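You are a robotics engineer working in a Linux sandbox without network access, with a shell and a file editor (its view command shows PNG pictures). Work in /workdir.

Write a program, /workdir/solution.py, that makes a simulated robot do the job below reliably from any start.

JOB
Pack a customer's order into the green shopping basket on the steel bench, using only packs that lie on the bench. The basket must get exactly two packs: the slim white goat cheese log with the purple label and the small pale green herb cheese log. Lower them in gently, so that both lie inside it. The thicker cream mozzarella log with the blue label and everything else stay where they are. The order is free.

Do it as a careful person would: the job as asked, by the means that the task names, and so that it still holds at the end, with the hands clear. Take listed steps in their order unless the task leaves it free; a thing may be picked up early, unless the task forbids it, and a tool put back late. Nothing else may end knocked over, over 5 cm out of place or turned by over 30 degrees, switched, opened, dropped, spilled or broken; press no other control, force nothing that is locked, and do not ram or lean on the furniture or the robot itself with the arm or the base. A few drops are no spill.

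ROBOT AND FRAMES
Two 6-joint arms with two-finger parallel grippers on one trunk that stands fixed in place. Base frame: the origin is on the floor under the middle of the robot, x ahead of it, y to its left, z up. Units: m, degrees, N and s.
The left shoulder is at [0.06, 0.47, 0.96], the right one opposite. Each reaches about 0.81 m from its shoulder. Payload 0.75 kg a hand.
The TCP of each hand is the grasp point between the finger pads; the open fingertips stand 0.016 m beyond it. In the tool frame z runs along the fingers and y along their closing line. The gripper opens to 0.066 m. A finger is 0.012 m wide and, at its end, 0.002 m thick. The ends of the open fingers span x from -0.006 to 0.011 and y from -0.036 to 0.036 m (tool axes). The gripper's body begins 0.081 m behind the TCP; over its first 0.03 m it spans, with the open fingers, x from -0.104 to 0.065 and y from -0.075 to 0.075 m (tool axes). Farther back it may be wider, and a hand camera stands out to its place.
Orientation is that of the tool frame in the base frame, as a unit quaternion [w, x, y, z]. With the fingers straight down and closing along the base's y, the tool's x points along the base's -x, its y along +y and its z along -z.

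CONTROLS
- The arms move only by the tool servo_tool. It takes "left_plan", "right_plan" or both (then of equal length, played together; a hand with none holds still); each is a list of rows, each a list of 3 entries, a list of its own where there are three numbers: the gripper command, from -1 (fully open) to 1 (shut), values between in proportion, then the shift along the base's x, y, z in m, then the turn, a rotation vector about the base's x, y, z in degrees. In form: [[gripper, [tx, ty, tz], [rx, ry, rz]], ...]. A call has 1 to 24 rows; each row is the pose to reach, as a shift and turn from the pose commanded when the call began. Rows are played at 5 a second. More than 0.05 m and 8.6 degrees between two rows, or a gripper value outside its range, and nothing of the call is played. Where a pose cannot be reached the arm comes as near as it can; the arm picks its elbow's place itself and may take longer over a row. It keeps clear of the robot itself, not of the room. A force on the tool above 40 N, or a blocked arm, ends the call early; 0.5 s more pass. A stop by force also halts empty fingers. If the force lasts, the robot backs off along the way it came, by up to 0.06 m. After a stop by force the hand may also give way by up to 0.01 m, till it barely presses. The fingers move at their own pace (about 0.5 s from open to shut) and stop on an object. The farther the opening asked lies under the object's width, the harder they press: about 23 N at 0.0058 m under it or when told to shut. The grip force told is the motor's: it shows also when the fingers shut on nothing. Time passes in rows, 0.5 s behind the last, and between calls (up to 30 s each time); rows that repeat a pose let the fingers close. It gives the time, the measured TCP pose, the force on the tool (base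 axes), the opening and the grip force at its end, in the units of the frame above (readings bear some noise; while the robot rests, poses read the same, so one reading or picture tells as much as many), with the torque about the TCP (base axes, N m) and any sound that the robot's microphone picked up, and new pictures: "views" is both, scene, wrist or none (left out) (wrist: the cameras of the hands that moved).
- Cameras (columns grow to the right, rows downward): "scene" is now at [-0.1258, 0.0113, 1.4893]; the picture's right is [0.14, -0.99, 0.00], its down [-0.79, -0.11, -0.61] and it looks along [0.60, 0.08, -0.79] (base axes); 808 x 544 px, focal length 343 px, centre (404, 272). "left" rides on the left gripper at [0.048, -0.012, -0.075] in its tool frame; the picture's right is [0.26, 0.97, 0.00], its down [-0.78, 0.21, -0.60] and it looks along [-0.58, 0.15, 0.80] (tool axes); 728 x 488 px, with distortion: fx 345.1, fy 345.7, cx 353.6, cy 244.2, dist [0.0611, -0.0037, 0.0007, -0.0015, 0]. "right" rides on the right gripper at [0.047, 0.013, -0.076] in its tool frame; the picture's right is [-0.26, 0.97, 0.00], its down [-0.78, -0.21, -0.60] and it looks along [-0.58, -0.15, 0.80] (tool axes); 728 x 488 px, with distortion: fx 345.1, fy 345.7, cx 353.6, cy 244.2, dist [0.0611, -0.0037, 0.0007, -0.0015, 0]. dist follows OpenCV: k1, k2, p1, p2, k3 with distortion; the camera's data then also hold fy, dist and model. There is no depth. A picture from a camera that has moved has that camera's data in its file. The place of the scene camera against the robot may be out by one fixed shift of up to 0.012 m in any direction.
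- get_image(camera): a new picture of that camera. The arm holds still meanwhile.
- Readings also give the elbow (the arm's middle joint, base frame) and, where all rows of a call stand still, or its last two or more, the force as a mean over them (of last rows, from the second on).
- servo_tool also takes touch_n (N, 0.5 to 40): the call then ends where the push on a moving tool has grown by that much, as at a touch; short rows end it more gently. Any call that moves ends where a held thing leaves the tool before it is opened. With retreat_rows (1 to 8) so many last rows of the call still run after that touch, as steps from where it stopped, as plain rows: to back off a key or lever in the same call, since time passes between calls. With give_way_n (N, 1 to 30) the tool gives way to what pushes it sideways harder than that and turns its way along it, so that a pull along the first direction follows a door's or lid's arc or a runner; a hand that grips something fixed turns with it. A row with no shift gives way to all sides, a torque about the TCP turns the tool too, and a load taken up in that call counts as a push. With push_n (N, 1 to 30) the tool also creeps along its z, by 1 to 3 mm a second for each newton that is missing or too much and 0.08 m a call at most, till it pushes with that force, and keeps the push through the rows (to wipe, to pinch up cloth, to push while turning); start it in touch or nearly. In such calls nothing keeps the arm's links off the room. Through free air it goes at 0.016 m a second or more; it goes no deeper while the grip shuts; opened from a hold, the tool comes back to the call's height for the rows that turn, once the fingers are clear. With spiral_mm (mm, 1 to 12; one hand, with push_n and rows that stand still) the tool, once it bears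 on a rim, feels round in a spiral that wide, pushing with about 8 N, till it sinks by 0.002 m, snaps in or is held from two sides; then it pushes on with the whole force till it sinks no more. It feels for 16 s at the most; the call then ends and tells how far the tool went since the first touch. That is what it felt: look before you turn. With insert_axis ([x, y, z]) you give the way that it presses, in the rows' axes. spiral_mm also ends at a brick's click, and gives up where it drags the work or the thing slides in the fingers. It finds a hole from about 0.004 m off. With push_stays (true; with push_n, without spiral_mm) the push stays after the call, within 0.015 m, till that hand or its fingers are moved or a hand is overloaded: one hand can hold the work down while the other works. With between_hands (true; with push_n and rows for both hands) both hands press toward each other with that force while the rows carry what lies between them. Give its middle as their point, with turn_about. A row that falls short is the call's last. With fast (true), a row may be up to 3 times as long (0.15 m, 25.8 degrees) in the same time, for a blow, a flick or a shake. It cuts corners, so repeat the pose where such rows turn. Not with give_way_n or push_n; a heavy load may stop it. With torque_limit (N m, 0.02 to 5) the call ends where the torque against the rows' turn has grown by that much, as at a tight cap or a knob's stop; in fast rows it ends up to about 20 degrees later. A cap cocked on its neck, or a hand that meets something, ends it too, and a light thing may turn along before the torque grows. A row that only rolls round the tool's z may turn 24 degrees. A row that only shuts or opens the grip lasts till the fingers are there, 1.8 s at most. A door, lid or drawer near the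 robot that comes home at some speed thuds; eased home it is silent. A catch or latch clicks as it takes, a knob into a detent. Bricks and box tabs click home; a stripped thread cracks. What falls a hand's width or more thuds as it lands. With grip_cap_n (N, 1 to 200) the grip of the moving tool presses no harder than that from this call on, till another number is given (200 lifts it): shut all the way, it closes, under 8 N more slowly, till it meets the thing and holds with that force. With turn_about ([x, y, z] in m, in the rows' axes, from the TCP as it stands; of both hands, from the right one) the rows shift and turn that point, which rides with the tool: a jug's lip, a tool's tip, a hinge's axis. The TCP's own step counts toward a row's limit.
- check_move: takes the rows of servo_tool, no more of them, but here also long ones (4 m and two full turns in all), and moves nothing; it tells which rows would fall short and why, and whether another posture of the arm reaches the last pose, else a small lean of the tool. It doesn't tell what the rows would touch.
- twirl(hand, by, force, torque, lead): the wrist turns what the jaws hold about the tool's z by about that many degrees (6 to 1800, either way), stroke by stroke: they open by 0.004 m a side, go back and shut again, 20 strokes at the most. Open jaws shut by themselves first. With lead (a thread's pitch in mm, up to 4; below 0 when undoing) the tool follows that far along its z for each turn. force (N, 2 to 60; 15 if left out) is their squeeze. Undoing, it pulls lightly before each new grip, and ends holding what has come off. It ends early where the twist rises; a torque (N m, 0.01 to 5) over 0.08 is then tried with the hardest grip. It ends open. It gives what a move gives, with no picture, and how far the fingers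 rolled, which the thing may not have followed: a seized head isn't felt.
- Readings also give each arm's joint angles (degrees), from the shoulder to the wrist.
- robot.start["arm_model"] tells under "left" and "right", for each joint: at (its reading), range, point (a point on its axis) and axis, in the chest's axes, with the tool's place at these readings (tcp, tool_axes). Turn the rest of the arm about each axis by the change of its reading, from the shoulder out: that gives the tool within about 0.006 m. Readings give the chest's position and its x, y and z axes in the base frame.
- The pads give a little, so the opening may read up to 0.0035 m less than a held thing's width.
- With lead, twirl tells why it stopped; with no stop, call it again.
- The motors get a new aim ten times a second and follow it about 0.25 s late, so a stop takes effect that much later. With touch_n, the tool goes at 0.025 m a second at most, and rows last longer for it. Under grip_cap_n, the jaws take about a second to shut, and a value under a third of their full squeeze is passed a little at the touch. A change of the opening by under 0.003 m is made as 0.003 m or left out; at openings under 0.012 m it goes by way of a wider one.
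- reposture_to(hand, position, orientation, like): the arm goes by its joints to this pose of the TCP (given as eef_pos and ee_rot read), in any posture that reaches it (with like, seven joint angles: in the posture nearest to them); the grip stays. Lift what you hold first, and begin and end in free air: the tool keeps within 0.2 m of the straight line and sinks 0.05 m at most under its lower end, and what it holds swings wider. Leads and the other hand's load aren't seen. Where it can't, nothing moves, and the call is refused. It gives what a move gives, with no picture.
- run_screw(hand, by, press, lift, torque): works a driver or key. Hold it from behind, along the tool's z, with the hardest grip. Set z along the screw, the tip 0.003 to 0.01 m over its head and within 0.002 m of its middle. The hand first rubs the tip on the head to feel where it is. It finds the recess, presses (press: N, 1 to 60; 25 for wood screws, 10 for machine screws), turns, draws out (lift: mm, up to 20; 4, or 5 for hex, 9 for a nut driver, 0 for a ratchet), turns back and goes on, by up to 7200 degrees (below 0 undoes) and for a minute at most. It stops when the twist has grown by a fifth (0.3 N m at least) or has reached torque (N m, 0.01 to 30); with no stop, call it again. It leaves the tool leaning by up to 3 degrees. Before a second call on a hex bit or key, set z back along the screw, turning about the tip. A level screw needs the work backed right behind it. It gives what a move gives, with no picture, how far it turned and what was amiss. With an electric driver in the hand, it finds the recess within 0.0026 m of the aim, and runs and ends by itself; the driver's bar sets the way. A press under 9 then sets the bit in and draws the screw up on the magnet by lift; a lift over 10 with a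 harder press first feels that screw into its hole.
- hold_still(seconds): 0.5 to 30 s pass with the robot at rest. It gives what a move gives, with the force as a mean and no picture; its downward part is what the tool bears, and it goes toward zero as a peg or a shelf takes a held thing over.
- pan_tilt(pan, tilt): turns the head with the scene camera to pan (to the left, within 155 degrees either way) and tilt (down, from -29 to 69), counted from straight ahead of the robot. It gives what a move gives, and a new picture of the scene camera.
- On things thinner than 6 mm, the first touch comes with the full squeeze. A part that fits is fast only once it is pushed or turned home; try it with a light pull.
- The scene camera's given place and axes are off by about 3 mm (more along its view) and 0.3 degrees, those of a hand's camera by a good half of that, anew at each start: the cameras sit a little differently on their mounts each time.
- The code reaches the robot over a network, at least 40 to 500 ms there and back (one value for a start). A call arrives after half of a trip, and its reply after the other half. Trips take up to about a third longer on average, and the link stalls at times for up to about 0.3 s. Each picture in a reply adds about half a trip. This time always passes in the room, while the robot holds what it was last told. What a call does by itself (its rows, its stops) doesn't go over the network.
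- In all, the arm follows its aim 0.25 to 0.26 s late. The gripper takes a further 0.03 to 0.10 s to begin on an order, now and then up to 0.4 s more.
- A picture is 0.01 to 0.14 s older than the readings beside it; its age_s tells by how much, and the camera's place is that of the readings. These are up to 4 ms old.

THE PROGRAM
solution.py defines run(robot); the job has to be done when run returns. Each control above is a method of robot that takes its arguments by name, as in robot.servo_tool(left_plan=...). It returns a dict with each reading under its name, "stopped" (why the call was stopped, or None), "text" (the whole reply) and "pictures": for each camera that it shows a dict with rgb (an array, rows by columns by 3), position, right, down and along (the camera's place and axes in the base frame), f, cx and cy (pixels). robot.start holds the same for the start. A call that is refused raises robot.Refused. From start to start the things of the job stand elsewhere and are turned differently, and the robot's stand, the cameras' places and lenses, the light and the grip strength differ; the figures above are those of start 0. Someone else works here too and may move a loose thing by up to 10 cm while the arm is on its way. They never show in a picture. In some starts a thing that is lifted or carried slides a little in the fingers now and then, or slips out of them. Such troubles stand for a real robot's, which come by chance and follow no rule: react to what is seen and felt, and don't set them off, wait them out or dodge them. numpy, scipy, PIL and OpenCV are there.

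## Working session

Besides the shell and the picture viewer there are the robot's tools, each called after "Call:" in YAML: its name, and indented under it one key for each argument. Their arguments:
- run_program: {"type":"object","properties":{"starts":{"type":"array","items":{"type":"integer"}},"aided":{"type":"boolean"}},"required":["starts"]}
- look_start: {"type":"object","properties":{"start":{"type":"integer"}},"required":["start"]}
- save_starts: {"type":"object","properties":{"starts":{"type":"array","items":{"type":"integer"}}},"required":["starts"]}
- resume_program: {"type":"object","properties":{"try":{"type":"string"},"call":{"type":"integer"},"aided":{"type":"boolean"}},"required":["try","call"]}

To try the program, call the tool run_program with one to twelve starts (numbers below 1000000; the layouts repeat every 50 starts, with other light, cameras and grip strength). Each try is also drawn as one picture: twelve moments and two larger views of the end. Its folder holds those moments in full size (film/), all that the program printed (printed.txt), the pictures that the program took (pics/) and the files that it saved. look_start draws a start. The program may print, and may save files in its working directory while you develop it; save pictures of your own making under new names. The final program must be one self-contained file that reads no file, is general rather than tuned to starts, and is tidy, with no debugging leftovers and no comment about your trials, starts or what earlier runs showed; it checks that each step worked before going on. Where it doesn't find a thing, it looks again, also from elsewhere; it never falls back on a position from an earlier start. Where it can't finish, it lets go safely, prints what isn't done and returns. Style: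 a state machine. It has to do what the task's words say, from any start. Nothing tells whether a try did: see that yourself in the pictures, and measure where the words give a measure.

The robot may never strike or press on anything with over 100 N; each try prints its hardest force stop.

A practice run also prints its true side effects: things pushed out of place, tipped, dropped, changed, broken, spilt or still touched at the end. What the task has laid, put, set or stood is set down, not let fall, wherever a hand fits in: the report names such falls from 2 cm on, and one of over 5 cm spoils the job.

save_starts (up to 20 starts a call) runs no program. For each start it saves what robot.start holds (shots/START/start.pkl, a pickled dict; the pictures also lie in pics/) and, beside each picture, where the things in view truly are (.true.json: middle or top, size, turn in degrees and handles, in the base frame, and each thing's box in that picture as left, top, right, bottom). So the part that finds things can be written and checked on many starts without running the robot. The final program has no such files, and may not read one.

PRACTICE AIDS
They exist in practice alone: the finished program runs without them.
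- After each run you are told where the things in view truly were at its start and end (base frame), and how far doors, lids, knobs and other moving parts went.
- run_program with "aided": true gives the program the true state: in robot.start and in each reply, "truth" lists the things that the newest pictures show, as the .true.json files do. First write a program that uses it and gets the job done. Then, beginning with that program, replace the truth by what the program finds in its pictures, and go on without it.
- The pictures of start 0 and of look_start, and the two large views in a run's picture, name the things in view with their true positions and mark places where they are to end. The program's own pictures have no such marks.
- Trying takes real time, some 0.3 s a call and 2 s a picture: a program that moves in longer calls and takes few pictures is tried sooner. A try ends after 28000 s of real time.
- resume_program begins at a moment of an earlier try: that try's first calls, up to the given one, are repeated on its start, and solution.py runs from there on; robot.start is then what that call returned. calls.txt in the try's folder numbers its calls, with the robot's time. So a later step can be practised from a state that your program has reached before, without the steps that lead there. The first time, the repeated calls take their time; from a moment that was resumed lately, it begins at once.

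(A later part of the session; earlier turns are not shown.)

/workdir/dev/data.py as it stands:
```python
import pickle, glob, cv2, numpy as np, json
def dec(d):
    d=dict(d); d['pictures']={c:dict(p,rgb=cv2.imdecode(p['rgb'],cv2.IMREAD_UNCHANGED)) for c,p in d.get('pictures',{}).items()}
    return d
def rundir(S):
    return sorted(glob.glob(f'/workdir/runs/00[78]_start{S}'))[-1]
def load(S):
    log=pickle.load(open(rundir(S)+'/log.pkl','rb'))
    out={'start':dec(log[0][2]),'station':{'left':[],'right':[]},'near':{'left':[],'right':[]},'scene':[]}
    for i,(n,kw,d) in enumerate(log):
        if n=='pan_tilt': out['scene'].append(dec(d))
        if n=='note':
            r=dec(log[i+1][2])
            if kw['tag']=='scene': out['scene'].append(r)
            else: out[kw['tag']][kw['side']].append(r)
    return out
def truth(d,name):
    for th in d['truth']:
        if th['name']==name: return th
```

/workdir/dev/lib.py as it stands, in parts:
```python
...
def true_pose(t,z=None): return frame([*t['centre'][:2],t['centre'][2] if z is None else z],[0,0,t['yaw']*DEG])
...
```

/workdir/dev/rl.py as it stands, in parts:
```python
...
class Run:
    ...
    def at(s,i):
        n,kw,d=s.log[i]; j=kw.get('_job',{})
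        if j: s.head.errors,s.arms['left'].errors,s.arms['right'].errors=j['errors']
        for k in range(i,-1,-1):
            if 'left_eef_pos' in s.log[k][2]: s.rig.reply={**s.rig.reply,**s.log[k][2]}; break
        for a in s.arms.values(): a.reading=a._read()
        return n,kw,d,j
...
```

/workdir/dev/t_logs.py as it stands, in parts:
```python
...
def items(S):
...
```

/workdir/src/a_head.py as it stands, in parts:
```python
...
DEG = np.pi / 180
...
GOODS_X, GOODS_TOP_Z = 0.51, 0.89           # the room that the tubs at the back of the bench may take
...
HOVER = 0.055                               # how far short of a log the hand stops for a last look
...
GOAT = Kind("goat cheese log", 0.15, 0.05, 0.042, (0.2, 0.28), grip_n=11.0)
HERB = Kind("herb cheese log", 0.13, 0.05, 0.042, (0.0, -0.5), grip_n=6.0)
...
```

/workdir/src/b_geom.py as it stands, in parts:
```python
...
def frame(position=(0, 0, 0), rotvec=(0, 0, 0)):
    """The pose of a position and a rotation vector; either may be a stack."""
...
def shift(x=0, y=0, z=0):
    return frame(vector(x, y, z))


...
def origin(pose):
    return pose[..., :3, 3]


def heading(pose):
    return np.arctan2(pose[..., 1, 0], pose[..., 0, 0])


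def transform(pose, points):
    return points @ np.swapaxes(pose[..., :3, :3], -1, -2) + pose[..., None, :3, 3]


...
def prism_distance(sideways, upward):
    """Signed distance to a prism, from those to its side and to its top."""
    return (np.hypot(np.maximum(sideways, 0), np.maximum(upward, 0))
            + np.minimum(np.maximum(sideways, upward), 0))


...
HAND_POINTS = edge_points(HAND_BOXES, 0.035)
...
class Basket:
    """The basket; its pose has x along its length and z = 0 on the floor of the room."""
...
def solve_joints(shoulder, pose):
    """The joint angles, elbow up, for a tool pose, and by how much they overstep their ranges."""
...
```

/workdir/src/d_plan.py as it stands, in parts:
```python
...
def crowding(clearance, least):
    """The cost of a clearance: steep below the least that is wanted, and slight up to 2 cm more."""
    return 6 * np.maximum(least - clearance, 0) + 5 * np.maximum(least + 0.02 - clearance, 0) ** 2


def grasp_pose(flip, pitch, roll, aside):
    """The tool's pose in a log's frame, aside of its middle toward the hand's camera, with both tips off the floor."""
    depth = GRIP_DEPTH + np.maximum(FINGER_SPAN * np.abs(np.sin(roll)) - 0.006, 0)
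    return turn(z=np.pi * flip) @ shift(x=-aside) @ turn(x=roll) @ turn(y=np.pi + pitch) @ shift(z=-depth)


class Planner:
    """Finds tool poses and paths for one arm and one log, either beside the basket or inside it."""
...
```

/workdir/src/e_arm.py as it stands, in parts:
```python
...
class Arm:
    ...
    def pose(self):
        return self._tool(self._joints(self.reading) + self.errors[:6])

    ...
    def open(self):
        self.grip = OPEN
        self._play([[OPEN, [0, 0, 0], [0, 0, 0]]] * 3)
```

```bash
cd /workdir && cat src/c1_camera.py src/c2_edges.py src/c3_logs.py
```

```text
# -------------------------------------------------------------------------------------- cameras

class View:
    """A picture, and its camera as carried by the head or by an arm with fingers that far open."""

    def __init__(self, picture, carrier, opening=FULL_OPENING):
        self.rgb, self.carrier, self.opening = np.ascontiguousarray(picture["rgb"]), carrier, opening
        self.focal = np.array([picture["f"], picture.get("fy", picture["f"])])
        self.centre = np.array([picture["cx"], picture["cy"]])
        self.distortion = np.array(picture.get("dist", np.zeros(5)), float)
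        axes = np.array([picture["right"], picture["down"], picture["along"]]).T
        self.given = frame(picture["position"], Rotation.from_matrix(axes).as_rotvec())

    @property
    def pose(self):
        return self.carrier.camera_pose(self, self.carrier.errors)

    def project(self, points, pose=None):
        """The pixels of points; those behind the camera fall far outside the picture."""
        local = transform(np.linalg.inv(self.pose if pose is None else pose), points)
        x, y = np.moveaxis(local[..., :2] / np.maximum(local[..., 2:], 1e-3), -1, 0)
        k1, k2, p1, p2, _ = self.distortion
        square = np.minimum(x * x + y * y, 4)
        radial = 1 + square * (k1 + square * k2)
        bent = np.stack([x * radial + 2 * p1 * x * y + p2 * (square + 2 * x * x),
                         y * radial + 2 * p2 * x * y + p1 * (square + 2 * y * y)], -1)
        return np.where(local[..., 2:] > 1e-3, bent * self.focal + self.centre, -1e4)

    def rays(self, pixels):
        """Unit vectors through pixels, in the camera's axes."""
        flat = (np.asarray(pixels, float) - self.centre) / self.focal
        flat = cv2.undistortPoints(flat.reshape(-1, 1, 2), np.eye(3), self.distortion).reshape(-1, 2)
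        rays = np.c_[flat, np.ones(len(flat))]
        return rays / np.linalg.norm(rays, axis=1, keepdims=True)

    @cached_property
    def features(self):
        """Rays and descriptors of the picture's distinctive spots."""
        grey = cv2.cvtColor(self.rgb, cv2.COLOR_RGB2GRAY)
        sift = cv2.SIFT_create(nfeatures=1800, contrastThreshold=0.015, enable_precise_upscale=True)
        spots, descriptors = sift.detectAndCompute(grey, self.clear.astype(np.uint8))
        if len(spots) < 2:
            return np.zeros((0, 3)), np.zeros((0, 128), np.float32)
        return self.rays([s.pt for s in spots]), np.sqrt(descriptors / (descriptors.sum(1, keepdims=True) + 1e-6))

    @cached_property
    def clear(self):
        """The pixels that the hand's own fingers don't cover."""
        return self.carrier.clear_pixels(self)

    @cached_property
    def usable(self):
        """One for the clear pixels away from the picture's border, else zero."""
        return cv2.erode(self.clear.astype(np.float32), np.ones((7, 7)), borderValue=0)

    @cached_property
    def smooth(self):
        return cv2.GaussianBlur(self.rgb.astype(np.float32), (0, 0), 0.8)

    @cached_property
    def green(self):
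        red, green, blue = np.moveaxis(self.smooth, -1, 0)
        return ramp((green - np.maximum(red, blue)) / (green + 8), 0.03, 0.33)

    @cached_property
    def dark(self):
        return ramp(self.smooth.max(-1), 170, 110)

    @cached_property
    def lit(self):
        """The clear pixels that are brighter than most, but neither blown out nor the basket's."""
        level = self.smooth.mean(-1)
        shown = self.clear & (self.smooth.max(-1) < 250) & (self.green < 0.2)
        return shown & (level >= np.median(level[shown])) if shown.any() else self.clear

    @cached_property
    def tints(self):
        """The logarithms of red and blue over green, with the picture's colour cast taken out."""
        tones = np.log(self.smooth + 8)
        tints = tones[..., ::2] - tones[..., 1:2]
        return tints - np.clip(np.median(tints[self.lit], axis=0), -0.08, 0.08)

    @cached_property
    def labels(self):
        """For each kind of log, how much each pixel looks like its label."""
        def likeness(tint):
            x, y = tint / np.hypot(*tint)
            along, across = self.tints @ (x, y) / np.hypot(*tint), np.abs(self.tints @ (-y, x))
            return (ramp(along, 0.5, 0.7) * ramp(along, 2, 1.7) * ramp(across, 0.13, 0.08)).astype(np.float32)

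        return {kind: likeness(np.array(kind.label_tint)) for kind in KINDS}

    @cached_property
    def pale(self):
        """How much each pixel looks like a log's bare wrapper."""
        bright = self.smooth.mean(-1) / np.percentile(self.smooth[self.clear].mean(-1), 90)
        tinted = np.linalg.norm((self.tints - (0, -0.07)) * (1, 0.55), axis=-1)
        return (ramp(bright, 0.35, 0.5) * ramp(tinted, 0.15, 0.1)).astype(np.float32)

    @cached_property
    def marks(self):
        """How much each pixel looks like print: darker than what is around it."""
        grey = cv2.GaussianBlur(cv2.cvtColor(self.rgb, cv2.COLOR_RGB2GRAY).astype(np.float32), (0, 0), 2.5)
        paper = cv2.GaussianBlur(cv2.medianBlur(grey.round().astype(np.uint8), 41).astype(np.float32), (0, 0), 4)
        return cv2.GaussianBlur(ramp((grey + 8) / (paper + 8), 1, 0.9), (0, 0), 1.5) * self.usable

    @cached_property
    def creases(self):
        """The tensor xx, xy, yy of sharp edges, which soft shadows lack; its trace is one on a clear edge."""
        tones = np.sqrt(self.smooth + 20)
        sharp, soft = (np.array(np.gradient(cv2.GaussianBlur(tones, (0, 0), blur), axis=(0, 1))) for blur in (0.7, 2.6))
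        fine = sharp - soft
        dy, dx = fine * np.clip((fine * sharp).sum((0, 3)) / ((fine * fine).sum((0, 3)) + 1e-9), 0, 1)[..., None]
        tensor = cv2.GaussianBlur(np.dstack([(dx * dx).sum(-1), (dx * dy).sum(-1), (dy * dy).sum(-1)]), (0, 0), 0.8)
        energy = tensor[..., 0] + tensor[..., 2] + 1e-9
        grain = max(np.percentile(energy[self.lit], 25), 1.5e-4)
        beyond_grain = np.maximum(1 - 6 * grain / energy, 0)
        return tensor * (beyond_grain / (cv2.dilate(energy, np.ones((5, 5))) + 5 * grain))[..., None]

    @cached_property
    def busy(self):
        return cv2.GaussianBlur(cv2.dilate(self.creases[..., 0] + self.creases[..., 2], np.ones((3, 3))), (0, 0), 1)


# ---------------------------------------------------------------------------- fitting to pictures

def sample(image, pixels):
    """An image's values at pixels, and zero outside it."""
    shape = pixels.shape[:-1] + image.shape[2:]
    if not pixels.size:
        return np.zeros(shape)
    flat = np.clip(pixels, -1e4, 1e4).astype(np.float32).reshape(-1, pixels.shape[-2], 2)
    return cv2.remap(image, flat, None, cv2.INTER_LINEAR, borderMode=cv2.BORDER_CONSTANT).reshape(shape)


def level_grid(low, high, cell, z):
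    x, y = np.meshgrid(np.arange(low[0], high[0], cell), np.arange(low[1], high[1], cell), indexing="ij")
    return vector(x, y, z)


def band(distance, middle, half_width):
    """Weights that sum to one, for the cells at about that distance."""
    weights = np.maximum(1 - np.abs(distance - middle) / half_width, 0)
    return weights / weights.sum()


def best_placements(grid, maps, stencil, radius, count):
    """The level poses, at least a radius within a grid, where a stencil matches maps best.

    stencil(along, across, yaw) gives weights for each map, for cells within the radius.
    """
    cell = grid[1, 0, 0] - grid[0, 0, 0]
    reach = round(radius / cell)
    x, y = np.mgrid[-reach:reach + 1, -reach:reach + 1] * cell
    yaws = np.arange(0, np.pi, cell / radius * 1.8)
    scores = np.zeros(yaws.shape + maps[0].shape, np.float32)
    for score, yaw in zip(scores, yaws):
        along, across = x * np.cos(yaw) + y * np.sin(yaw), y * np.cos(yaw) - x * np.sin(yaw)
        for layer, weights in zip(maps, stencil(along, across, yaw)):
            score += cv2.filter2D(layer, -1, weights.astype(np.float32), borderType=cv2.BORDER_CONSTANT)
    best = scores.max(0)
    peaks = np.argwhere(best == cv2.dilate(best, np.ones((7, 7))))
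    peaks = peaks[((peaks >= reach) & (peaks < np.subtract(best.shape, reach))).all(1)]
    peaks = peaks[np.argsort(-best[tuple(peaks.T)])[:count]]
    return [frame(grid[i, j], (0, 0, yaws[scores[:, i, j].argmax()])) for i, j in peaks]


def outward_normals(pixels, inner):
    """Unit normals of a closed line of pixels, pointing away from inner pixels."""
    tangents = np.roll(pixels, -1, 0) - np.roll(pixels, 1, 0)
    normals = tangents[:, ::-1] * (1, -1) / (np.linalg.norm(tangents, axis=1, keepdims=True) + 1e-9)
    return normals * np.sign(((pixels - inner) * normals).sum(1, keepdims=True))


def improved(scaled, misses):
    """One Gauss-Newton step, for parameters and misses that are both scaled to a spread of one."""
    units, miss = np.eye(len(scaled)), misses(scaled)
    slopes = np.stack([(misses(scaled + 1e-3 * unit) - miss) / 1e-3 for unit in units], 1)
    return scaled - np.linalg.lstsq(np.vstack([slopes, units]), np.r_[miss, scaled], rcond=None)[0]


class Edges:
    """The edges that a view shows within reach of a thing's outline."""

    def __init__(self, view, thing, reach):
        self.view = view
        self.points, self.normals = thing.outline(view)
        points = transform(thing.pose, self.points)
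        pixels = view.project(points)
        scale = view.focal[0] / np.linalg.norm(points - origin(view.pose), axis=1)
        steps = np.linspace(-1, 1, 25)[:, None]
        found = thing.edge_strength(view, pixels + (steps * reach * scale)[..., None] * self.normals, self.normals)
        found = found * sample(view.usable, pixels) * (1 - 0.6 * steps ** 2)
        step = steps[found.argmax(0), 0]
        self.strength = found.max(0)
        self.targets = pixels + (step * reach * scale)[:, None] * self.normals
        self.weights = self.strength / (1 + 4 * step ** 2) / max(reach / 2, 0.002) / scale

    def misses(self, pose, camera=None):
        pixels = self.view.project(transform(pose, self.points), camera)
        return ((pixels - self.targets) * self.normals).sum(1) * self.weights


def fitted(thing, views, spread, reaches):
    """The thing moved so that its outline runs along edges; spread is how far it may shift and turn."""
    scaled = np.zeros(6)

    def posed(p):
        return thing.pose @ frame(*np.split(p * spread, 2))

    for reach in reaches:
        found = [(Edges(view, replace(thing, pose=posed(scaled)), reach), view.pose) for view in views]
        scaled = improved(scaled, lambda p: np.concatenate([edges.misses(posed(p), eye) for edges, eye in found]))
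    return replace(thing, pose=posed(scaled))


def support(thing, views, reach=0.004):
    """How well edges confirm the shown part of a thing's outline, from 0 to 1."""
    return np.concatenate([np.zeros(5)] + [Edges(view, thing, reach).strength for view in views]).mean()


def find_basket(view):
    """The basket in a picture from above, or None."""
    def stencil(along, across, _):
        distance = rounded_box_distance(along, across, *HANDLE_HALF, HANDLE_BEND)
        return [band(distance, -0.018, 0.012) - band(distance, 0.002, 0.01)]

    grid = level_grid((-0.05, -0.7), (1.05, 0.7), 0.005, HANDLE_Z)
    maps = [sample(view.green, view.project(grid))]
    baskets = [fitted(Basket(shift(z=-HANDLE_Z) @ pose), [view], BASKET_SPREAD, (0.02, 0.015, 0.01, 0.006, 0.004))
               for pose in best_placements(grid, maps, stencil, 0.26, 5)]
    basket = max(baskets, key=lambda basket: support(basket, [view]))
    return Basket(shift(z=-basket.pose[2, 3]) @ basket.pose) if support(basket, [view]) > 0.48 else None


def matched_rays(first, second, most=60):
    """Pairs of rays of two views toward the same spots."""
    (rays_a, a), (rays_b, b) = first.features, second.features
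    if min(len(a), len(b)) < 2:
        return np.zeros((0, 2, 3))
    distance = np.sqrt(np.maximum(2 - 2 * a @ b.T, 0))
    nearest = distance.argmin(1)
    best, second_best = np.partition(distance, 1, axis=1)[:, :2].T
    ratio = best / (second_best + 1e-6)
    good = np.flatnonzero((ratio < 0.8) & (distance.argmin(0)[nearest] == np.arange(len(a))))
    good = good[np.argsort(ratio[good])][:most]
    return np.stack([rays_a[good], rays_b[nearest[good]]], 1)


def calibrate(views, basket):
    """Fit the errors of the cameras' carriers, so that all views agree on spots and on the basket.

    Gives the basket, and for the carrier that has fewest the number of rays that meet their partners.
    """
    carriers = list(dict.fromkeys(view.carrier for view in views))
    spreads = [carrier.spread for carrier in carriers] + [BASKET_SPREAD * (1, 1, 0, 0, 0, 1)]
    spread, cuts = np.concatenate(spreads), np.cumsum([len(part) for part in spreads])[:-1]
    pairs = {(i, j): matched_rays(views[i], views[j]) for i, j in combinations(range(len(views)), 2)
             if np.linalg.norm(origin(views[i].given) - origin(views[j].given)) > 0.04}
    index = np.concatenate([np.tile(pair, (len(rays), 1)) for pair, rays in pairs.items()])
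    rays = np.concatenate(list(pairs.values()))

    def unpacked(scaled):
        *errors, move = np.split(scaled * spread, cuts)
        errors = dict(zip(carriers, errors))
        cameras = np.array([view.carrier.camera_pose(view, errors[view.carrier]) for view in views])
        return errors, cameras, basket.pose @ frame(move[:3], move[3:])

    def ray_misses(cameras):
        a, b = np.einsum("nkij,nkj->kni", cameras[index, :3, :3], rays)
        base = origin(cameras[index[:, 1]]) - origin(cameras[index[:, 0]])
        across_a, across_b = np.cross(base, a), np.cross(base, b)
        return (across_a * b).sum(1) / np.sqrt((across_a ** 2 + across_b ** 2).sum(1))

    def misses(scaled):
        _, cameras, pose = unpacked(scaled)
        return np.concatenate([weights * ray_misses(cameras)]
                              + [edges.misses(pose, camera) for edges, camera in zip(found, cameras)])

    scaled = np.zeros(len(spread))
    for tolerance, reach in CALIBRATION_STAGES:
        errors, cameras, pose = unpacked(scaled)
        for carrier in carriers:
            carrier.errors = errors[carrier]
        weights = 0.5 / tolerance / (1 + (ray_misses(cameras) / tolerance) ** 2)
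        found = [Edges(view, Basket(pose), reach) for view in views] if reach else []
        scaled = improved(scaled, misses)
    meeting = np.bincount(index[np.abs(ray_misses(cameras)) < 0.3 * DEG].ravel(), minlength=len(views))
    return Basket(pose), min(meeting[[view.carrier is carrier for view in views]].sum() for carrier in carriers)


def log_placements(view, kind, floor_z, low, high):
    """Rough poses of log-like outlines on a level floor, with their middles within bounds."""
    def stencil(along, across, _):
        distance = rounded_box_distance(along, across, kind.length / 2, kind.width / 2 + 0.002, 0.008)
        middle = np.maximum(rounded_box_distance(along, across, 0.025, kind.width / 2, 0.005), 0)
        return band(distance, 0, 0.007) - band(distance, 0.017, 0.008), 1.5 * band(middle, 0, 0.015)

    radius = 0.105
    fine = level_grid(np.subtract(low, radius), np.add(high, radius), 0.0015, floor_z + kind.height / 2)
    pixels = view.project(fine)
    usable = sample(view.usable, pixels)
    busy = cv2.dilate(sample(view.busy, pixels), np.ones((3, 3))) * usable + 0.3 * (1 - usable)
    label = sample(view.labels[kind], pixels) * usable
    return best_placements(fine[::2, ::2], [busy[::2, ::2], label[::2, ::2]], stencil, radius, 8)


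@dataclass
class Sighting:
    """A log fitted to a view, with the evidence for it."""
    log: Log
    outline: float          # how well edges confirm each of its sides
    pale: float             # the shares of its silhouette that look like bare wrapper,
    own: float              # like its own label
    foreign: float          # and like another log's label

    @classmethod
    def near(cls, log, view, spread=LOG_SPREAD):
        log = fitted(log, [view], spread, (0.016, 0.012, 0.008, 0.006, 0.004))
        edges = Edges(view, log, 0.005)
        x, y = edges.points[:, 0] / (log.kind.length / 2 - 0.004), edges.points[:, 1]
        sides = [x > 1, x < -1, (np.abs(x) < 1) & (y > 0), (np.abs(x) < 1) & (y < 0)]
        outline = np.prod([edges.strength[side].mean() if side.sum() >= 5 else 0.25 for side in sides]) ** 0.25
        mask = np.zeros(view.clear.shape, np.uint8)
        pixels = view.project(transform(log.pose, log_points(log.kind) * 0.92))
        cv2.fillConvexPoly(mask, cv2.convexHull(np.round(pixels).astype(np.int32)), 1)
        mask = (mask > 0) & view.clear
        labels = {kind: view.labels[kind][mask].sum() / (mask.sum() + 50) for kind in KINDS}
        own = labels.pop(log.kind)
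        return cls(log, outline, view.pale[mask].sum() / (mask.sum() + 50), own, max(labels.values()))

    @property
    def labelled(self):
        return self.own > 0.015 and self.own > 4 * self.foreign

    @property
    def rating(self):
        """Above zero where the evidence is enough."""
        least_pale, least_outline = (0.68, 0.31) if self.labelled else (0.75, 0.34)
        if self.pale < least_pale or self.foreign > max(0.008, self.own / 4):
            return self.outline - 1
        return self.outline - least_outline


def sight_logs(view, kind, spot, radius, floor_z, expected=None):
    """Sightings of a kind of log on a level floor around a spot, the best first."""
    low, high = np.maximum(spot[:2] - radius, BENCH_LOW), np.minimum(spot[:2] + radius, BENCH_HIGH)
    logs = [Log(kind, pose) for pose in log_placements(view, kind, floor_z, low, high)]
    sightings = [Sighting.near(log, view) for log in logs + ([expected] if expected else [])]
    for sighting in sorted(sightings, key=lambda s: -s.rating)[:2]:
        sightings += [Sighting.near(Log(kind, sighting.log.pose @ shift(x=along)), view) for along in (-0.025, 0.025)]
    return sorted((s for s in sightings if s.rating > 0), key=lambda s: -s.rating)


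class Hold:
    """How a log sits in a hand: square to the pads, at a pose in the tool's frame.

    Slides and pivots are followed by the print on its wrapper, from a view taken as the fingers shut.
    """

    def __init__(self, kind, pose, view):
        self.pose = frame(origin(pose) * (1, 0, 1), (0, np.arctan(-pose[2, 0] / pose[0, 0]), 0))
        pixels = view.project(transform(self.pose, log_face(kind)), view.carrier.mount)
        shown = sample(view.usable, pixels) > 0.99
        self.points, self.marks = log_face(kind)[shown], self._normalised(sample(view.marks, pixels[shown]))

    @staticmethod
    def _normalised(marks):
        marks = marks - marks.mean(-1, keepdims=True)
        return marks / (np.linalg.norm(marks, axis=-1, keepdims=True) + 1e-6)

    def update(self, view):
        pose = self.pose
        for steps in 0.002 * np.mgrid[-4:5, -12:14, -6:7], 0.0007 * np.mgrid[-3:4, -3:4, -3:4]:
            x, z, pivot = steps.reshape(3, -1)
            poses = shift(x, 0, z) @ turn(y=25 * pivot) @ pose
            pixels = view.project(transform(poses, self.points), view.carrier.mount)
            likeness = self._normalised(sample(view.marks, pixels)) @ self.marks
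            best = np.argmax(likeness - 20 * (x * x + pivot * pivot) - 10 * z * z)
            pose = poses[best]
        if likeness[best] > 0.3:
            self.pose = pose

    @property
    def loose(self):
        return self.pose[2, 3] > LOOSE_DEPTH
```

```bash
cd /workdir && cat dev/rec.py dev/ed.py dev/an.py dev/rl.py; ls runs | tail -20; ls runs/016_start53; cat /tmp/t31.py
```

```text
# ---- development recorder (not part of the solution)
import pickle as _pickle, traceback as _tb
class Recorder:
    def __init__(self, robot):
        self._r = robot; self.start = dict(robot.start); self.Refused = robot.Refused; self.job = None
        if 'arm_model' not in self.start or 'left' not in self.start.get('pictures', {}):
            self.start = dict(robot.hold_still(seconds=0.5)); self.start['arm_model'] = {'left': {'point': [None, [0.06, 0.47, 0.0]]}, 'right': {'point': [None, [0.06, -0.47, 0.0]]}}
            self.start['pictures'] = {c: robot.get_image(camera=c)['pictures'][c] for c in SIDES}
        self.log = [('start', {}, self._slim(self.start))]
    def _slim(self, d):
        d = dict(d); d['pictures'] = {c: dict(p, rgb=cv2.imencode('.png', p['rgb'], [cv2.IMWRITE_PNG_COMPRESSION, 1])[1]) for c, p in d.get('pictures', {}).items()}
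        return d
    def snap(self):
        j = self.job
        if j is None: return {}
        way = None if j.arm.way is None else j.arm.way.copy()
        return dict(state=self.state.name, errors=[c.errors for c in (j.head, *j.arms)], basket=j.basket and j.basket.pose, kind=j.kind.name, arm=j.arm.side, held=j.hold and j.hold.pose,
                    logs={k.name: v.pose for k, v in j.logs.items()}, sighted=[k.name for k in j.sighted], way=way, target=None if way is None else way[0])
    def __getattr__(self, name):
        def f(**kw):
            s = self.snap(); d = getattr(self._r, name)(**kw); self.log.append((name, dict(kw, _job=s), self._slim(d)))
            return d
        return f
    def save(self): _pickle.dump(self.log, open('log.pkl', 'wb'))
def run(robot):
    rec = Recorder(robot); job = rec.job = Job(rec); state = State.SURVEY; trail = []
    def note(reason):
        print('[%d] %s' % (len(rec.log) - 1, str(reason)[:110]))
        if isinstance(reason, Exception) and not isinstance(reason, Setback): print(_tb.format_exc()[-700:])
        job.setbacks[job.kind] += 1
    job.note_setback = note
    try:
        while state is not State.DONE:
            rec.state = state; trail.append('%s%d' % (state.name[:4].lower(), len(rec.log)))
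            state = job.step(state)
    except Exception: print(_tb.format_exc()[-900:])
    finally:
        print(' '.join(t for t in trail if t[:4] in ('appr', 'hand', 'set_', 'rele', 'reco', 'fini')), 't=%.0f' % job.rig.reply['time']); rec.save()
def edit(p,*pairs):
    p='/workdir/src/'+p; s=open(p).read()
    for a,b in pairs:
        assert s.count(a)==1,(p,a,s.count(a))
        s=s.replace(a,b)
    open(p,'w').write(s)
exec(open('/workdir/dev/rl.py').read())
def summary(name):
    r=Run(name); line=''; prev=None
    for i in range(1,len(r.log)):
        n,kw,d,j=r.at(i); k=KN[j['kind']]; arm=r.arms[j['arm']]; st=j['state']
        if n=='servo_tool':
            side=next(x[:-5] for x in kw if x.endswith('_plan')); F=d[side+'_wrist_force']
            if st=='GRASP' and prev!='GRASP': fz=-99
            if st=='LOWER' and prev!='LOWER': fz=-99
            if st in('GRASP','LOWER'): fz=max(fz,F[2])
            if d['stopped']: line+=' [%d STOP z%.3f]'%(i,r.arms[side].pose[2,3])
            prev=st
        if n=='get_image' and kw['camera']==j['arm'] and j['arm']:
            t=r.truth(i,TN[k]); last=r.log[i-1][1]
            if st=='GRASP' and 'grip_cap_n' in last:
                r.view(i); e=arm.pose[:3,:3].T@(np.array(t['centre'])-origin(arm.pose))*1e3 if t else [0,0,0]; R=arm.pose[:3,:3]
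                line+='\n %s %s%s G%d F%.0f e(%.0f %.0f %.0f) lean%.0f w%.0f g%.1f |'%(name[9:],k.name[0],j['arm'][0],i,fz,*e,np.degrees(np.arccos(-R[2,2])),arm.opening*1e3,r.rig.reply[arm.side+'_gripper_force'])
            elif st in('LIFT','CARRY','LOWER','HAND_OVER','RELEASE','SET_ASIDE') and j['held'] is not None:
                h=r.log[i+1][1]['_job']['held']; h=j['held'] if h is None else h
                line+=' %s%.0f/%.0f'%(st[0].lower(),h[2,3]*1e3,np.degrees(np.arctan2(h[0,2],h[0,0])))
                if st=='RELEASE' and t: line+=' | F%.0f gap%.0f tilt%d'%(fz,(t['centre'][2]-.825)*1e3,min(t['tilt'],180-t['tilt']))
    return line
if __name__=='__main__':
    for p in sys.argv[1:]:
        for x in sorted(glob.glob('/workdir/runs/'+p)): print(summary(os.path.basename(x)),end='')
    print()
# read a run's log
exec(open('/workdir/dev/lib.py').read())
KN={k.name:k for k in KINDS}; TN={k:k.name.split()[0]+' log pack' for k in KINDS}
class Run:
    def __init__(s,name):
        s.dir=sorted(glob.glob(f'/workdir/runs/{name}'))[-1]; s.log=pickle.load(open(s.dir+'/log.pkl','rb'))
        s.rig=FakeRig(dec(s.log[0][2])); s.head=Head(s.rig); s.arms={x:Arm(s.rig,x) for x in SIDES}
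    def at(s,i):
        n,kw,d=s.log[i]; j=kw.get('_job',{})
        if j: s.head.errors,s.arms['left'].errors,s.arms['right'].errors=j['errors']
        for k in range(i,-1,-1):
            if 'left_eef_pos' in s.log[k][2]: s.rig.reply={**s.rig.reply,**s.log[k][2]}; break
        for a in s.arms.values(): a.reading=a._read()
        return n,kw,d,j
    def view(s,i):
        n,kw,d,j=s.at(i); c,p=next(iter(dec(d)['pictures'].items()))
        if c=='scene': return View(p,s.head)
        v=View(p,s.arms[c],s.arms[c].opening); s.arms[c].reading=v.given@np.linalg.inv(s.arms[c].mount); return v
    def truth(s,i,name):
        for k in range(i,-1,-1):
            for t in s.log[k][2].get('truth') or []:
                if t['name']==name: return dict(t,age=i-k)
    def show(s,a,b):
        for i in range(a,min(b,len(s.log))):
            n,kw,d,j=s.at(i); side=next((k[:-5] for k in kw if k.endswith('_plan')),None)
            if side:
                arm=s.arms[side]; pl=kw[side+'_plan']
                print(i,j['state'][:4],side[0],'rows',len(pl),'d',np.array(pl[-1][1])*1e3,'t %.1f'%d['time'],'pos',origin(arm.pose),'-tgt',None if j['target'] is None else np.round((origin(arm.pose)-origin(j['target']))*1e3,1),'F',d[side+'_wrist_force'],'w',d[side+'_width'],'g',d[side+'_gripper_force'],(d['stopped'] or '')[:150])
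            else: print(i,j['state'][:4],n,{k:v for k,v in kw.items() if k!='_job'})
def inhand(r,a=0,b=999):
    for i in range(a,min(b,len(r.log))):
        n,kw,d,j=r.at(i)
        if n=='get_image' and j['state'] in('LIFT','LOWER','RELEASE','HAND_OVER') and kw['camera']==j['arm']:
            r.view(i); arm=r.arms[j['arm']]; k=KN[j['kind']]; t=r.truth(i,TN[k]); L=arm.pose@j['held']
            print(i,j['state'][:4],j['arm'][0],'held',np.round(origin(j['held'])*1e3),'true-est (tool)',np.round(arm.pose[:3,:3].T@(np.array(t['centre'])-origin(L))*1e3,1),'tilt true %d est %.0f'%(t['tilt'],np.degrees(np.arccos(L[2,2]))),'z %.3f'%t['centre'][2],'age',t['age'],'w',arm.opening,'g',r.rig.reply[arm.side+'_gripper_force'])
013_start7
013_start8
013_start9
014_start0
014_start5
014_start6
014_start8
015_start5
016_start50
016_start51
016_start52
016_start53
016_start54
016_start55
016_start56
016_start57
016_start58
016_start59
016_start60
016_start61
calls.txt
film
film.png
log.pkl
pics
printed.txt
solution.py
src=open('/tmp/t29.py').read().split("if __name__")[0]; exec(src)
def one(args):
    bx,by,byaw,x,yaw,gap,sign=args
    B=Basket(frame((bx,by,0),(0,0,byaw*DEG))); k=HERB if sign<0 else GOAT; arm=R if sign<0 else L
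    half=.15 if byaw==0 else .215; ext=k.length/2*abs(np.sin(yaw*DEG))+.025*abs(np.cos(yaw*DEG))
    pose=frame((x,by+sign*(half+ext+gap),.821),(0,0,yaw*DEG)); P=Planner(arm,k,B.room_outside,[])
    g=P.grasp(pose,0,[]); t=pose@g; c=P.clearances(t,np.linalg.inv(g))
    body=transform(t,HAND_POINTS[HAND_POINTS[:,2]<-.05]); tg=prism_distance(GOODS_X-body[...,0],body[...,2]-GOODS_TOP_Z).min()
    try: w=P.way_out(t,t@shift(z=-HOVER),np.linalg.inv(g)); cw=P.clearances(w[1:],np.linalg.inv(g)); ws='h%2.0f f%2.0f l%2.0f ex%.2f'%(cw[0].min()*1e3,cw[1].min()*1e3,cw[2].min()*1e3,cw[4].max())
    except Setback as e: ws='NO WAY'
    return 'b%3d %s x%.2f yaw%4d gap%2.0f: pitch%3.0f roll%3.0f h%3.0f f%3.0f goods%3.0f ex%.2f | %s'%(byaw,k.name[0],x,yaw,gap*1e3,np.arcsin(g[0,2])/DEG,np.arcsin(g[2,1])/DEG,c[0]*1e3,c[1]*1e3,tg*1e3,c[4],ws)
cases=[(.45,.02,by,x,yaw,gap,-1) for by in (0,90) for x in (.3,.42,.54) for yaw in (0,-15,35,90) for gap in (0,)]+[(.45,-.07,0,x,yaw,0,1) for x in (.3,.45,.6) for yaw in (0,45,-45)]+[(.45,.02,0,.4,0,-.015,-1),(.45,.02,0,.4,20,-.015,-1)]
print('\n'.join(Pool(2).map(one,cases)))
```

```bash
cd /workdir && cat dev/lib.py | head -60; ls shots | tr '\n' ' '; python3 - <<'E'
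import json,glob,collections
import numpy as np
D=collections.defaultdict(list)
for s in range(20):
    seen={}
    for f in glob.glob(f'/workdir/shots/{s}/**/*.true.json',recursive=True):
        t=json.load(open(f))
        t=t if isinstance(t,list) else t.get('things',t)
        for x in t: seen[(x['name'],tuple(np.round(x.get('centre',x.get('top',[0,0,0])),2)))]=x
    for (n,_),x in seen.items(): D[n].append((s,x))
for n,v in D.items():
    c=np.array([x.get('centre',x.get('top')) for s,x in v]); print(n,len(v),'x %.2f-%.2f |y| %.2f-%.2f z %.3f'%(c[:,0].min(),c[:,0].max(),abs(c[:,1]).min(),abs(c[:,1]).max(),c[:,2].mean()),v[0][1].get('size'))
E
```

```text
# loads the solution's parts into this namespace, for offline work
import sys, glob, os; sys.path.insert(0,'/workdir/dev')
from data import *; from vz import tile
for _f in sorted(glob.glob('/workdir/src/*.py')): exec(compile(open(_f).read(),_f,'exec'))
class FakeRig:
    def __init__(s,reply): s.reply=reply
def draw(im,view,P,col,closed=True,s=1,pose=None):
    px=view.project(np.asarray(P,float),pose)
    if closed: px=np.vstack([px,px[:1]])
    for a,b in zip(px[:-1],px[1:]):
        if max(np.abs(a).max(),np.abs(b).max())<3000: cv2.line(im,tuple(np.round(((a+.5)*s-.5)*16).astype(int)),tuple(np.round(((b+.5)*s-.5)*16).astype(int)),col,1,cv2.LINE_AA,4)
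def true_pose(t,z=None): return frame([*t['centre'][:2],t['centre'][2] if z is None else z],[0,0,t['yaw']*DEG])
np.set_printoptions(precision=3,suppress=True,linewidth=170)
0 1 10 11 12 13 14 15 16 17 18 19 2 3 4 5 6 7 8 9 goat log pack 20 x 0.30-0.50 |y| 0.23-0.47 z 0.821 [0.15, 0.05, 0.042]
shopping basket 20 x 0.41-0.53 |y| 0.01-0.11 z 0.915 [0.43, 0.3, 0.23]
herb log pack 20 x 0.29-0.49 |y| 0.26-0.41 z 0.821 [0.13, 0.05, 0.042]
mozzarella log pack 18 x 0.39-0.49 |y| 0.44-0.54 z 0.825 [0.15, 0.064, 0.05]
shopping basket right handle 13 x 0.42-0.47 |y| 0.13-0.23 z 1.034 None
shopping basket left handle 15 x 0.28-0.47 |y| 0.05-0.19 z 1.034 None
tub lid 47 x 0.57-0.63 |y| 0.25-0.65 z 0.863 [0.096, 0.096, 0.01]
herb feta tub 12 x 0.57-0.57 |y| 0.38-0.48 z 0.826 [0.09, 0.09, 0.053]
grated parmesan tub 10 x 0.58-0.58 |y| 0.51-0.56 z 0.831 [0.108, 0.108, 0.062]
spare price tag 8 x 0.56-0.56 |y| 0.47-0.52 z 0.801 [0.088, 0.09, 0.002]
expired brined feta tub 4 x 0.57-0.57 |y| 0.30-0.35 z 0.843 [0.106, 0.098, 0.087]
fresh cut baby swiss wedge 7 x 0.58-0.58 |y| 0.39-0.44 z 0.818 [0.14, 0.095, 0.036]
```

```bash
cd /workdir && python3 - <<'E'
import json,glob,collections
import numpy as np
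for s in range(20):
    seen={}
    for f in glob.glob(f'/workdir/shots/{s}/**/*.true.json',recursive=True):
        t=json.load(open(f))
        t=t if isinstance(t,list) else t.get('things',t)
        for x in t: seen[(x['name'],tuple(np.round(x.get('centre',x.get('top',[0,0,0])),2)))]=x
    print(s,'; '.join('%s(%.2f,%.2f,%.3f)'%(n[:9],*x['centre']) for (n,_),x in sorted(seen.items(),key=lambda kv:kv[1]['centre'][1]) if 'handle' not in n and 'basket' not in n and 'tag' not in n and (n=='tub lid' or 'log' in n or 'wedge' in n)))
E
```

```text
0 mozzarell(0.49,-0.49,0.825); herb log (0.44,-0.39,0.821); goat log (0.38,0.35,0.821)
1 tub lid(0.58,-0.56,0.860); mozzarell(0.39,-0.49,0.825); tub lid(0.57,-0.43,0.851); herb log (0.34,-0.39,0.821); tub lid(0.57,-0.30,0.885); goat log (0.38,0.31,0.821)
2 tub lid(0.57,-0.65,0.858); tub lid(0.58,-0.51,0.860); mozzarell(0.39,-0.44,0.825); tub lid(0.57,-0.38,0.851); herb log (0.41,-0.29,0.821); tub lid(0.57,-0.25,0.885); goat log (0.35,0.40,0.821); fresh cut(0.58,0.44,0.818)
3 tub lid(0.58,-0.61,0.860); mozzarell(0.39,-0.54,0.825); tub lid(0.57,-0.48,0.851); herb log (0.44,-0.40,0.821); tub lid(0.57,-0.35,0.885); goat log (0.30,0.28,0.821)
4 mozzarell(0.44,-0.49,0.825); tub lid(0.62,-0.43,0.851); herb log (0.47,-0.30,0.821); goat log (0.41,0.36,0.821)
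5 tub lid(0.57,-0.65,0.858); tub lid(0.58,-0.51,0.860); mozzarell(0.39,-0.44,0.825); tub lid(0.57,-0.38,0.851); herb log (0.38,-0.27,0.821); tub lid(0.57,-0.25,0.885); fresh cut(0.58,0.44,0.818); goat log (0.41,0.47,0.821)
6 tub lid(0.63,-0.51,0.860); mozzarell(0.44,-0.44,0.825); tub lid(0.62,-0.38,0.851); herb log (0.49,-0.26,0.821); goat log (0.43,0.33,0.821)
7 tub lid(0.58,-0.56,0.860); mozzarell(0.39,-0.49,0.825); tub lid(0.57,-0.43,0.851); herb log (0.40,-0.32,0.821); tub lid(0.57,-0.30,0.885); goat log (0.34,0.29,0.821); fresh cut(0.58,0.39,0.818)
8 tub lid(0.58,-0.56,0.860); mozzarell(0.39,-0.49,0.825); tub lid(0.57,-0.43,0.851); herb log (0.42,-0.39,0.821); tub lid(0.57,-0.30,0.885); goat log (0.36,0.36,0.821); fresh cut(0.58,0.39,0.818)
9 herb log (0.46,-0.40,0.821); goat log (0.40,0.23,0.821)
10 tub lid(0.63,-0.56,0.860); mozzarell(0.44,-0.49,0.825); tub lid(0.62,-0.43,0.851); herb log (0.38,-0.36,0.821); goat log (0.50,0.33,0.821)
11 tub lid(0.58,-0.61,0.860); mozzarell(0.39,-0.54,0.825); tub lid(0.57,-0.48,0.851); herb log (0.42,-0.41,0.821); tub lid(0.57,-0.35,0.885); goat log (0.36,0.27,0.821)
12 mozzarell(0.44,-0.49,0.825); tub lid(0.62,-0.43,0.851); herb log (0.49,-0.36,0.821); goat log (0.42,0.30,0.821)
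13 tub lid(0.57,-0.65,0.858); tub lid(0.58,-0.51,0.860); mozzarell(0.39,-0.44,0.825); tub lid(0.57,-0.38,0.851); herb log (0.33,-0.29,0.821); tub lid(0.57,-0.25,0.885); goat log (0.38,0.32,0.821); fresh cut(0.58,0.44,0.818)
14 herb log (0.32,-0.37,0.821); goat log (0.44,0.23,0.821)
15 tub lid(0.58,-0.56,0.860); mozzarell(0.39,-0.49,0.825); tub lid(0.57,-0.43,0.851); herb log (0.44,-0.31,0.821); tub lid(0.57,-0.30,0.885); goat log (0.40,0.35,0.821)
16 mozzarell(0.44,-0.49,0.825); tub lid(0.62,-0.43,0.851); herb log (0.40,-0.33,0.821); goat log (0.41,0.39,0.821)
17 tub lid(0.58,-0.56,0.860); mozzarell(0.39,-0.49,0.825); tub lid(0.57,-0.43,0.851); herb log (0.44,-0.32,0.821); tub lid(0.57,-0.30,0.885); fresh cut(0.58,0.39,0.818); goat log (0.37,0.43,0.821)
18 tub lid(0.58,-0.56,0.860); mozzarell(0.39,-0.49,0.825); tub lid(0.57,-0.43,0.851); herb log (0.29,-0.32,0.821); tub lid(0.57,-0.30,0.885); goat log (0.43,0.31,0.821)
19 tub lid(0.57,-0.65,0.858); tub lid(0.58,-0.51,0.860); mozzarell(0.39,-0.44,0.825); tub lid(0.57,-0.38,0.851); herb log (0.30,-0.28,0.821); tub lid(0.57,-0.25,0.885); fresh cut(0.58,0.44,0.818); goat log (0.38,0.47,0.821)
```

```bash
cd /workdir && cat > /tmp/t40.py <<'E'
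exec(open('/workdir/dev/rl.py').read())
r=Run('016_start53'); print(open(r.dir+'/printed.txt').read()[:1500])
for i in range(len(r.log)):
    n,kw,d,j=r.at(i)
    if j and j['state']=='GRASP' and j['kind'].startswith('herb') and n=='servo_tool':
        a=r.arms['right']; print(i,origin(a.pose),a.pose[:3,2],a.pose[:3,1],d['right_wrist_force'],d['right_width'])
for t in r.log[40][2].get('truth',[]): print(t)
E
python3 /tmp/t40.py
```

```text
[50] the herb cheese log isn't under the hand
[69] the right hand came down on something
[91] the right hand came down on something
appr46 reco51 appr60 reco70 appr82 reco92 appr107 rele135 appr143 rele171 fini179 t=386

65 [ 0.482 -0.345  0.872] [ 0.041  0.096 -0.995] [0.979 0.195 0.059] [0.9, 1.0, 13.9] 0.0649
66 [ 0.48  -0.348  0.859] [ 0.036  0.098 -0.995] [0.981 0.184 0.053] [2.2, 2.2, 10.1] 0.0653
68 [ 0.483 -0.348  0.852] [ 0.035  0.094 -0.995] [0.982 0.184 0.052] [-12.3, -3.5, 5.6] 0.0653
69 [ 0.485 -0.347  0.851] [ 0.053  0.097 -0.994] [0.98  0.185 0.07 ] [3.6, -0.4, 19.9] 0.0647
87 [ 0.481 -0.347  0.87 ] [-0.024  0.082 -0.996] [ 0.982  0.188 -0.008] [0.5, -0.3, 5.2] 0.066
88 [ 0.484 -0.349  0.862] [-0.012  0.088 -0.996] [0.982 0.189 0.005] [4.3, 2.1, 5.9] 0.066
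90 [ 0.485 -0.347  0.858] [ 0.001  0.089 -0.996] [0.986 0.164 0.015] [2.2, -1.0, 12.2] 0.0649
91 [ 0.487 -0.345  0.852] [ 0.015  0.09  -0.996] [0.985 0.167 0.03 ] [2.7, 0.6, 23.4] 0.064
112 [ 0.471 -0.352  0.871] [ 0.219  0.218 -0.951] [0.947 0.187 0.261] [-11.3, -3.5, 2.2] 0.066
113 [ 0.471 -0.35   0.864] [ 0.222  0.216 -0.951] [0.949 0.177 0.261] [3.9, -0.1, 5.8] 0.066
115 [ 0.474 -0.349  0.854] [ 0.216  0.221 -0.951] [0.95  0.177 0.256] [-13.1, -2.4, 1.0] 0.066
116 [ 0.476 -0.349  0.845] [ 0.212  0.216 -0.953] [0.949 0.188 0.254] [-10.7, -2.4, 3.4] 0.066
117 [ 0.481 -0.346  0.839] [ 0.229  0.222 -0.948] [0.946 0.179 0.27 ] [3.9, 0.1, 6.3] 0.066
118 [ 0.48  -0.345  0.827] [ 0.215  0.219 -0.952] [0.949 0.183 0.257] [-13.6, -4.1, 2.5] 0.066
119 [ 0.481 -0.344  0.828] [ 0.218  0.219 -0.951] [0.948 0.184 0.26 ] [-0.9, -0.8, 4.1] 0.051
{'name': 'goat log pack', 'centre': [0.297, 0.282, 0.821], 'size': [0.15, 0.05, 0.042], 'yaw': 103.0, 'tilt': 0, 'foot_top_z': [0.8, 0.842]}
{'name': 'shopping basket', 'centre': [0.42, -0.07, 0.915], 'size': [0.43, 0.3, 0.23], 'yaw': -90.0, 'tilt': 0, 'foot_top_z': [0.8, 1.03]}
{'name': 'herb log pack', 'centre': [0.443, -0.402, 0.821], 'size': [0.13, 0.05, 0.042], 'yaw': -79.0, 'tilt': 0, 'foot_top_z': [0.8, 0.842]}
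{'name': 'shopping basket right handle', 'centre': [0.421, -0.232, 1.034], 'handles': [[0.42, -0.279, 1.034]], 'moves': 'turns', 'axis': [1.0, 0.0, 0.0], 'pivot': [0.42, -0.11, 1.034], 'now': 90.0, 'shut_open': [90.0, -12.0]}
{'name': 'tub lid', 'centre': [0.575, -0.35, 0.885], 'size': [0.112, 0.104, 0.01], 'yaw': -90.0, 'tilt': 0, 'foot_top_z': [0.88, 0.89]}
{'name': 'expired brined feta tub', 'centre': [0.575, -0.35, 0.843], 'size': [0.106, 0.098, 0.087], 'yaw': -90.0, 'tilt': 0, 'foot_top_z': [0.8, 0.887]}
{'name': 'tub lid', 'centre': [0.57, -0.48, 0.851], 'size': [0.096, 0.096, 0.01], 'yaw': -90.0, 'tilt': 0, 'foot_top_z': [0.846, 0.856]}
{'name': 'mozzarella log pack', 'centre': [0.39, -0.54, 0.825], 'size': [0.15, 0.064, 0.05], 'yaw': 0.0, 'tilt': 0, 'foot_top_z': [0.8, 0.85]}
{'name': 'herb feta tub', 'centre': [0.57, -0.48, 0.826], 'size': [0.09, 0.09, 0.053], 'yaw': -90.0, 'tilt': 0, 'foot_top_z': [0.8, 0.853]}
{'name': 'tub lid', 'centre': [0.58, -0.61, 0.86], 'size': [0.114, 0.114, 0.01], 'yaw': -80.0, 'tilt': 0, 'foot_top_z': [0.855, 0.865]}
{'name': 'deli scale tare button', 'centre': [0.721, -0.36, 0.864], 'handles': [[0.721, -0.36, 0.866]], 'moves': 'slides', 'axis': [0.51, 0.0, -0.86], 'now': -0.0, 'shut_open': [0.0, 0.002]}
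{'name': 'grated parmesan tub', 'centre': [0.58, -0.61, 0.831], 'size': [0.108, 0.108, 0.062], 'yaw': -80.0, 'tilt': 0, 'foot_top_z': [0.8, 0.862]}
```

```bash
cd /workdir && cat /tmp/t29.py | head -30; cat > /tmp/t41.py <<'E'
src=open('/tmp/t29.py').read().split("if __name__")[0]; exec(src)
import json
def grasp2(self, log_pose, aside, cut, gx, w):
    flip, pitch, roll = np.array(list(product((0, 1), np.arange(-40, 41, 5) * DEG, np.arange(-27, 28, 3) * DEG))).T
    grasps = grasp_pose(flip, pitch, roll, aside)
    poses, held = log_pose @ grasps, np.linalg.inv(grasps)
    twist = solve_joints(self.arm.shoulder, poses)[0][:, 5]
    body = transform(poses, HAND_POINTS[HAND_POINTS[:, 2] < cut])
    to_goods = prism_distance(gx - body[..., 0], body[..., 2] - GOODS_TOP_Z).min(-1)
    cost = (self.cost(poses, held) + self.cost(poses @ shift(z=-HOVER), held) + w * crowding(to_goods, 0.004)
            + 0.04 * pitch ** 2 + 0.3 * roll ** 2 + 0.0003 * twist ** 2)
    i=np.argmin(cost); return 'f%d p%3.0f r%3.0f g%3.0f'%(flip[i],pitch[i]/DEG,roll[i]/DEG,to_goods[i]*1e3)
cases=[]
for s in range(20):
    seen={}
    for f in glob.glob(f'/workdir/shots/{s}/**/*.true.json',recursive=True):
        t=json.load(open(f)); t=t if isinstance(t,list) else t.get('things',t)
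        for x in t: seen[x['name']]=x
    B=Basket(true_pose(seen['shopping basket'],0))
    for k,arm in (HERB,R),(GOAT,L):
        t=seen[k.name.split()[0]+' log pack']
        if t['centre'][0]>.425: cases.append((s,B,k,arm,true_pose(t)))
    if s==3: cases.append((53,B,HERB,R,frame((.484,-.34,.821),(0,0,-78*DEG))))
for s,B,k,arm,p in cases:
    P=Planner(arm,k,B.room_outside,[])
    print(s,k.name[0],'x%.2f yaw%4.0f'%(p[0,3],heading(p)/DEG),' | '.join(grasp2(P,p,0,*a) for a in ((-.05,.51,.4),(-.03,.51,.4),(-.03,.52,.4),(-.03,.52,.2))))
E
python3 /tmp/t41.py
```

```text
exec(open('/workdir/dev/rl.py').read())
from multiprocessing import Pool
r=Run('014_start0'); r.at(40); L,R=r.arms['left'],r.arms['right']
def truths(s):
    T={}
    for f in glob.glob(f'/workdir/shots/{s}/pics/*.true.json'):
        d=json.load(open(f)); d=d if isinstance(d,list) else d.get('things',d)
        for t in d: T[t['name']]=t
    return T
def plan(B,arms,held=PLAIN_HOLD):
    out=[]; lying=[]; loads=[(a,k,held) for a,k in zip(arms,ORDER)]; tot=None
    while loads:
        c,tool=plan_releases(B.inside,loads,lying); a,k,h=loads.pop(0); tot=tot or c
        cl=Planner(a,k,B.room_inside,lying).clearances(tool,h); log=tool@h
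        out.append('%s%s gap%2.0f tilt%2.0f/%2.0f h%2.0f f%2.0f l%2.0f'%(k.name[0],a.side[0],(log[2,3]-.825)*1e3,abs(np.arcsin(log[2,0]))/DEG,abs(np.arcsin(log[2,1]))/DEG,*[x*1e3 for x in cl[:3]])); lying.append(Log(k,log).landed(.804))
    return tot,out
def one(s):
    b=truths(s)['shopping basket']; B=Basket(true_pose(b,0))
    res=[(c+HANDOVER_COST*(arms!=(R,L)),o) for arms in ((R,L),(R,R),(L,L)) for c,o in [plan(B,arms)]]
    c,o=min(res); return '%2d b(%.2f %.2f %4d) %.3f %s   [plain %s]'%(s,*b['centre'][:2],b['yaw'],c,' | '.join(o),' '.join(x[:8] for x in res[0][1]))
if __name__=='__main__': print('\n'.join(Pool(2).map(one,[0,1,2,3,4,5,6,9,11,15,18,19])))
0 h x0.44 yaw -34 f0 p  0 r  0 g  7 | f0 p  0 r  0 g  7 | f0 p  0 r  0 g 14 | f0 p  0 r  0 g 14
3 h x0.44 yaw -79 f0 p  0 r  0 g  7 | f0 p -5 r  3 g  4 | f0 p  0 r  0 g  7 | f0 p  0 r  0 g  7
53 h x0.48 yaw -78 f0 p  5 r  3 g  6 | f0 p  0 r 18 g -7 | f0 p  0 r 18 g -3 | f0 p  0 r 12 g-12
4 h x0.47 yaw -25 f0 p  5 r  3 g  4 | f0 p-20 r 15 g  5 | f0 p-10 r  9 g  2 | f0 p-10 r  9 g  2
6 h x0.49 yaw  34 f0 p-10 r  0 g  6 | f1 p 25 r 18 g  5 | f1 p 25 r 18 g  5 | f0 p-25 r -3 g-10
6 g x0.43 yaw-148 f1 p  0 r  0 g 14 | f1 p  0 r  0 g 14 | f1 p  0 r  0 g 23 | f1 p  0 r  0 g 23
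9 h x0.46 yaw  50 f0 p -5 r  0 g  7 | f1 p 35 r  6 g  4 | f0 p-20 r -3 g  3 | f0 p-20 r -3 g  3
10 g x0.50 yaw -88 f1 p 10 r -6 g  2 | f0 p  0 r 15 g-10 | f0 p  0 r 15 g-10 | f0 p  0 r  6 g-20
12 h x0.49 yaw  81 f0 p -5 r -3 g  5 | f1 p  0 r 15 g-10 | f1 p  0 r 18 g -3 | f0 p -5 r -6 g-19
14 g x0.44 yaw -10 f0 p  0 r  0 g 22 | f0 p  0 r  0 g 22 | f0 p  0 r  0 g 23 | f0 p  0 r  0 g 23
15 h x0.44 yaw  31 f0 p  0 r  0 g  7 | f0 p  0 r  0 g  7 | f0 p  0 r  0 g 14 | f0 p  0 r  0 g 14
17 h x0.44 yaw -41 f0 p  0 r  0 g  7 | f0 p  0 r  0 g  6 | f0 p  0 r  0 g  8 | f0 p  0 r  0 g  8
18 g x0.43 yaw  44 f0 p  0 r  0 g  9 | f0 p  0 r  0 g  9 | f0 p  0 r  0 g 17 | f0 p  0 r  0 g 17
```

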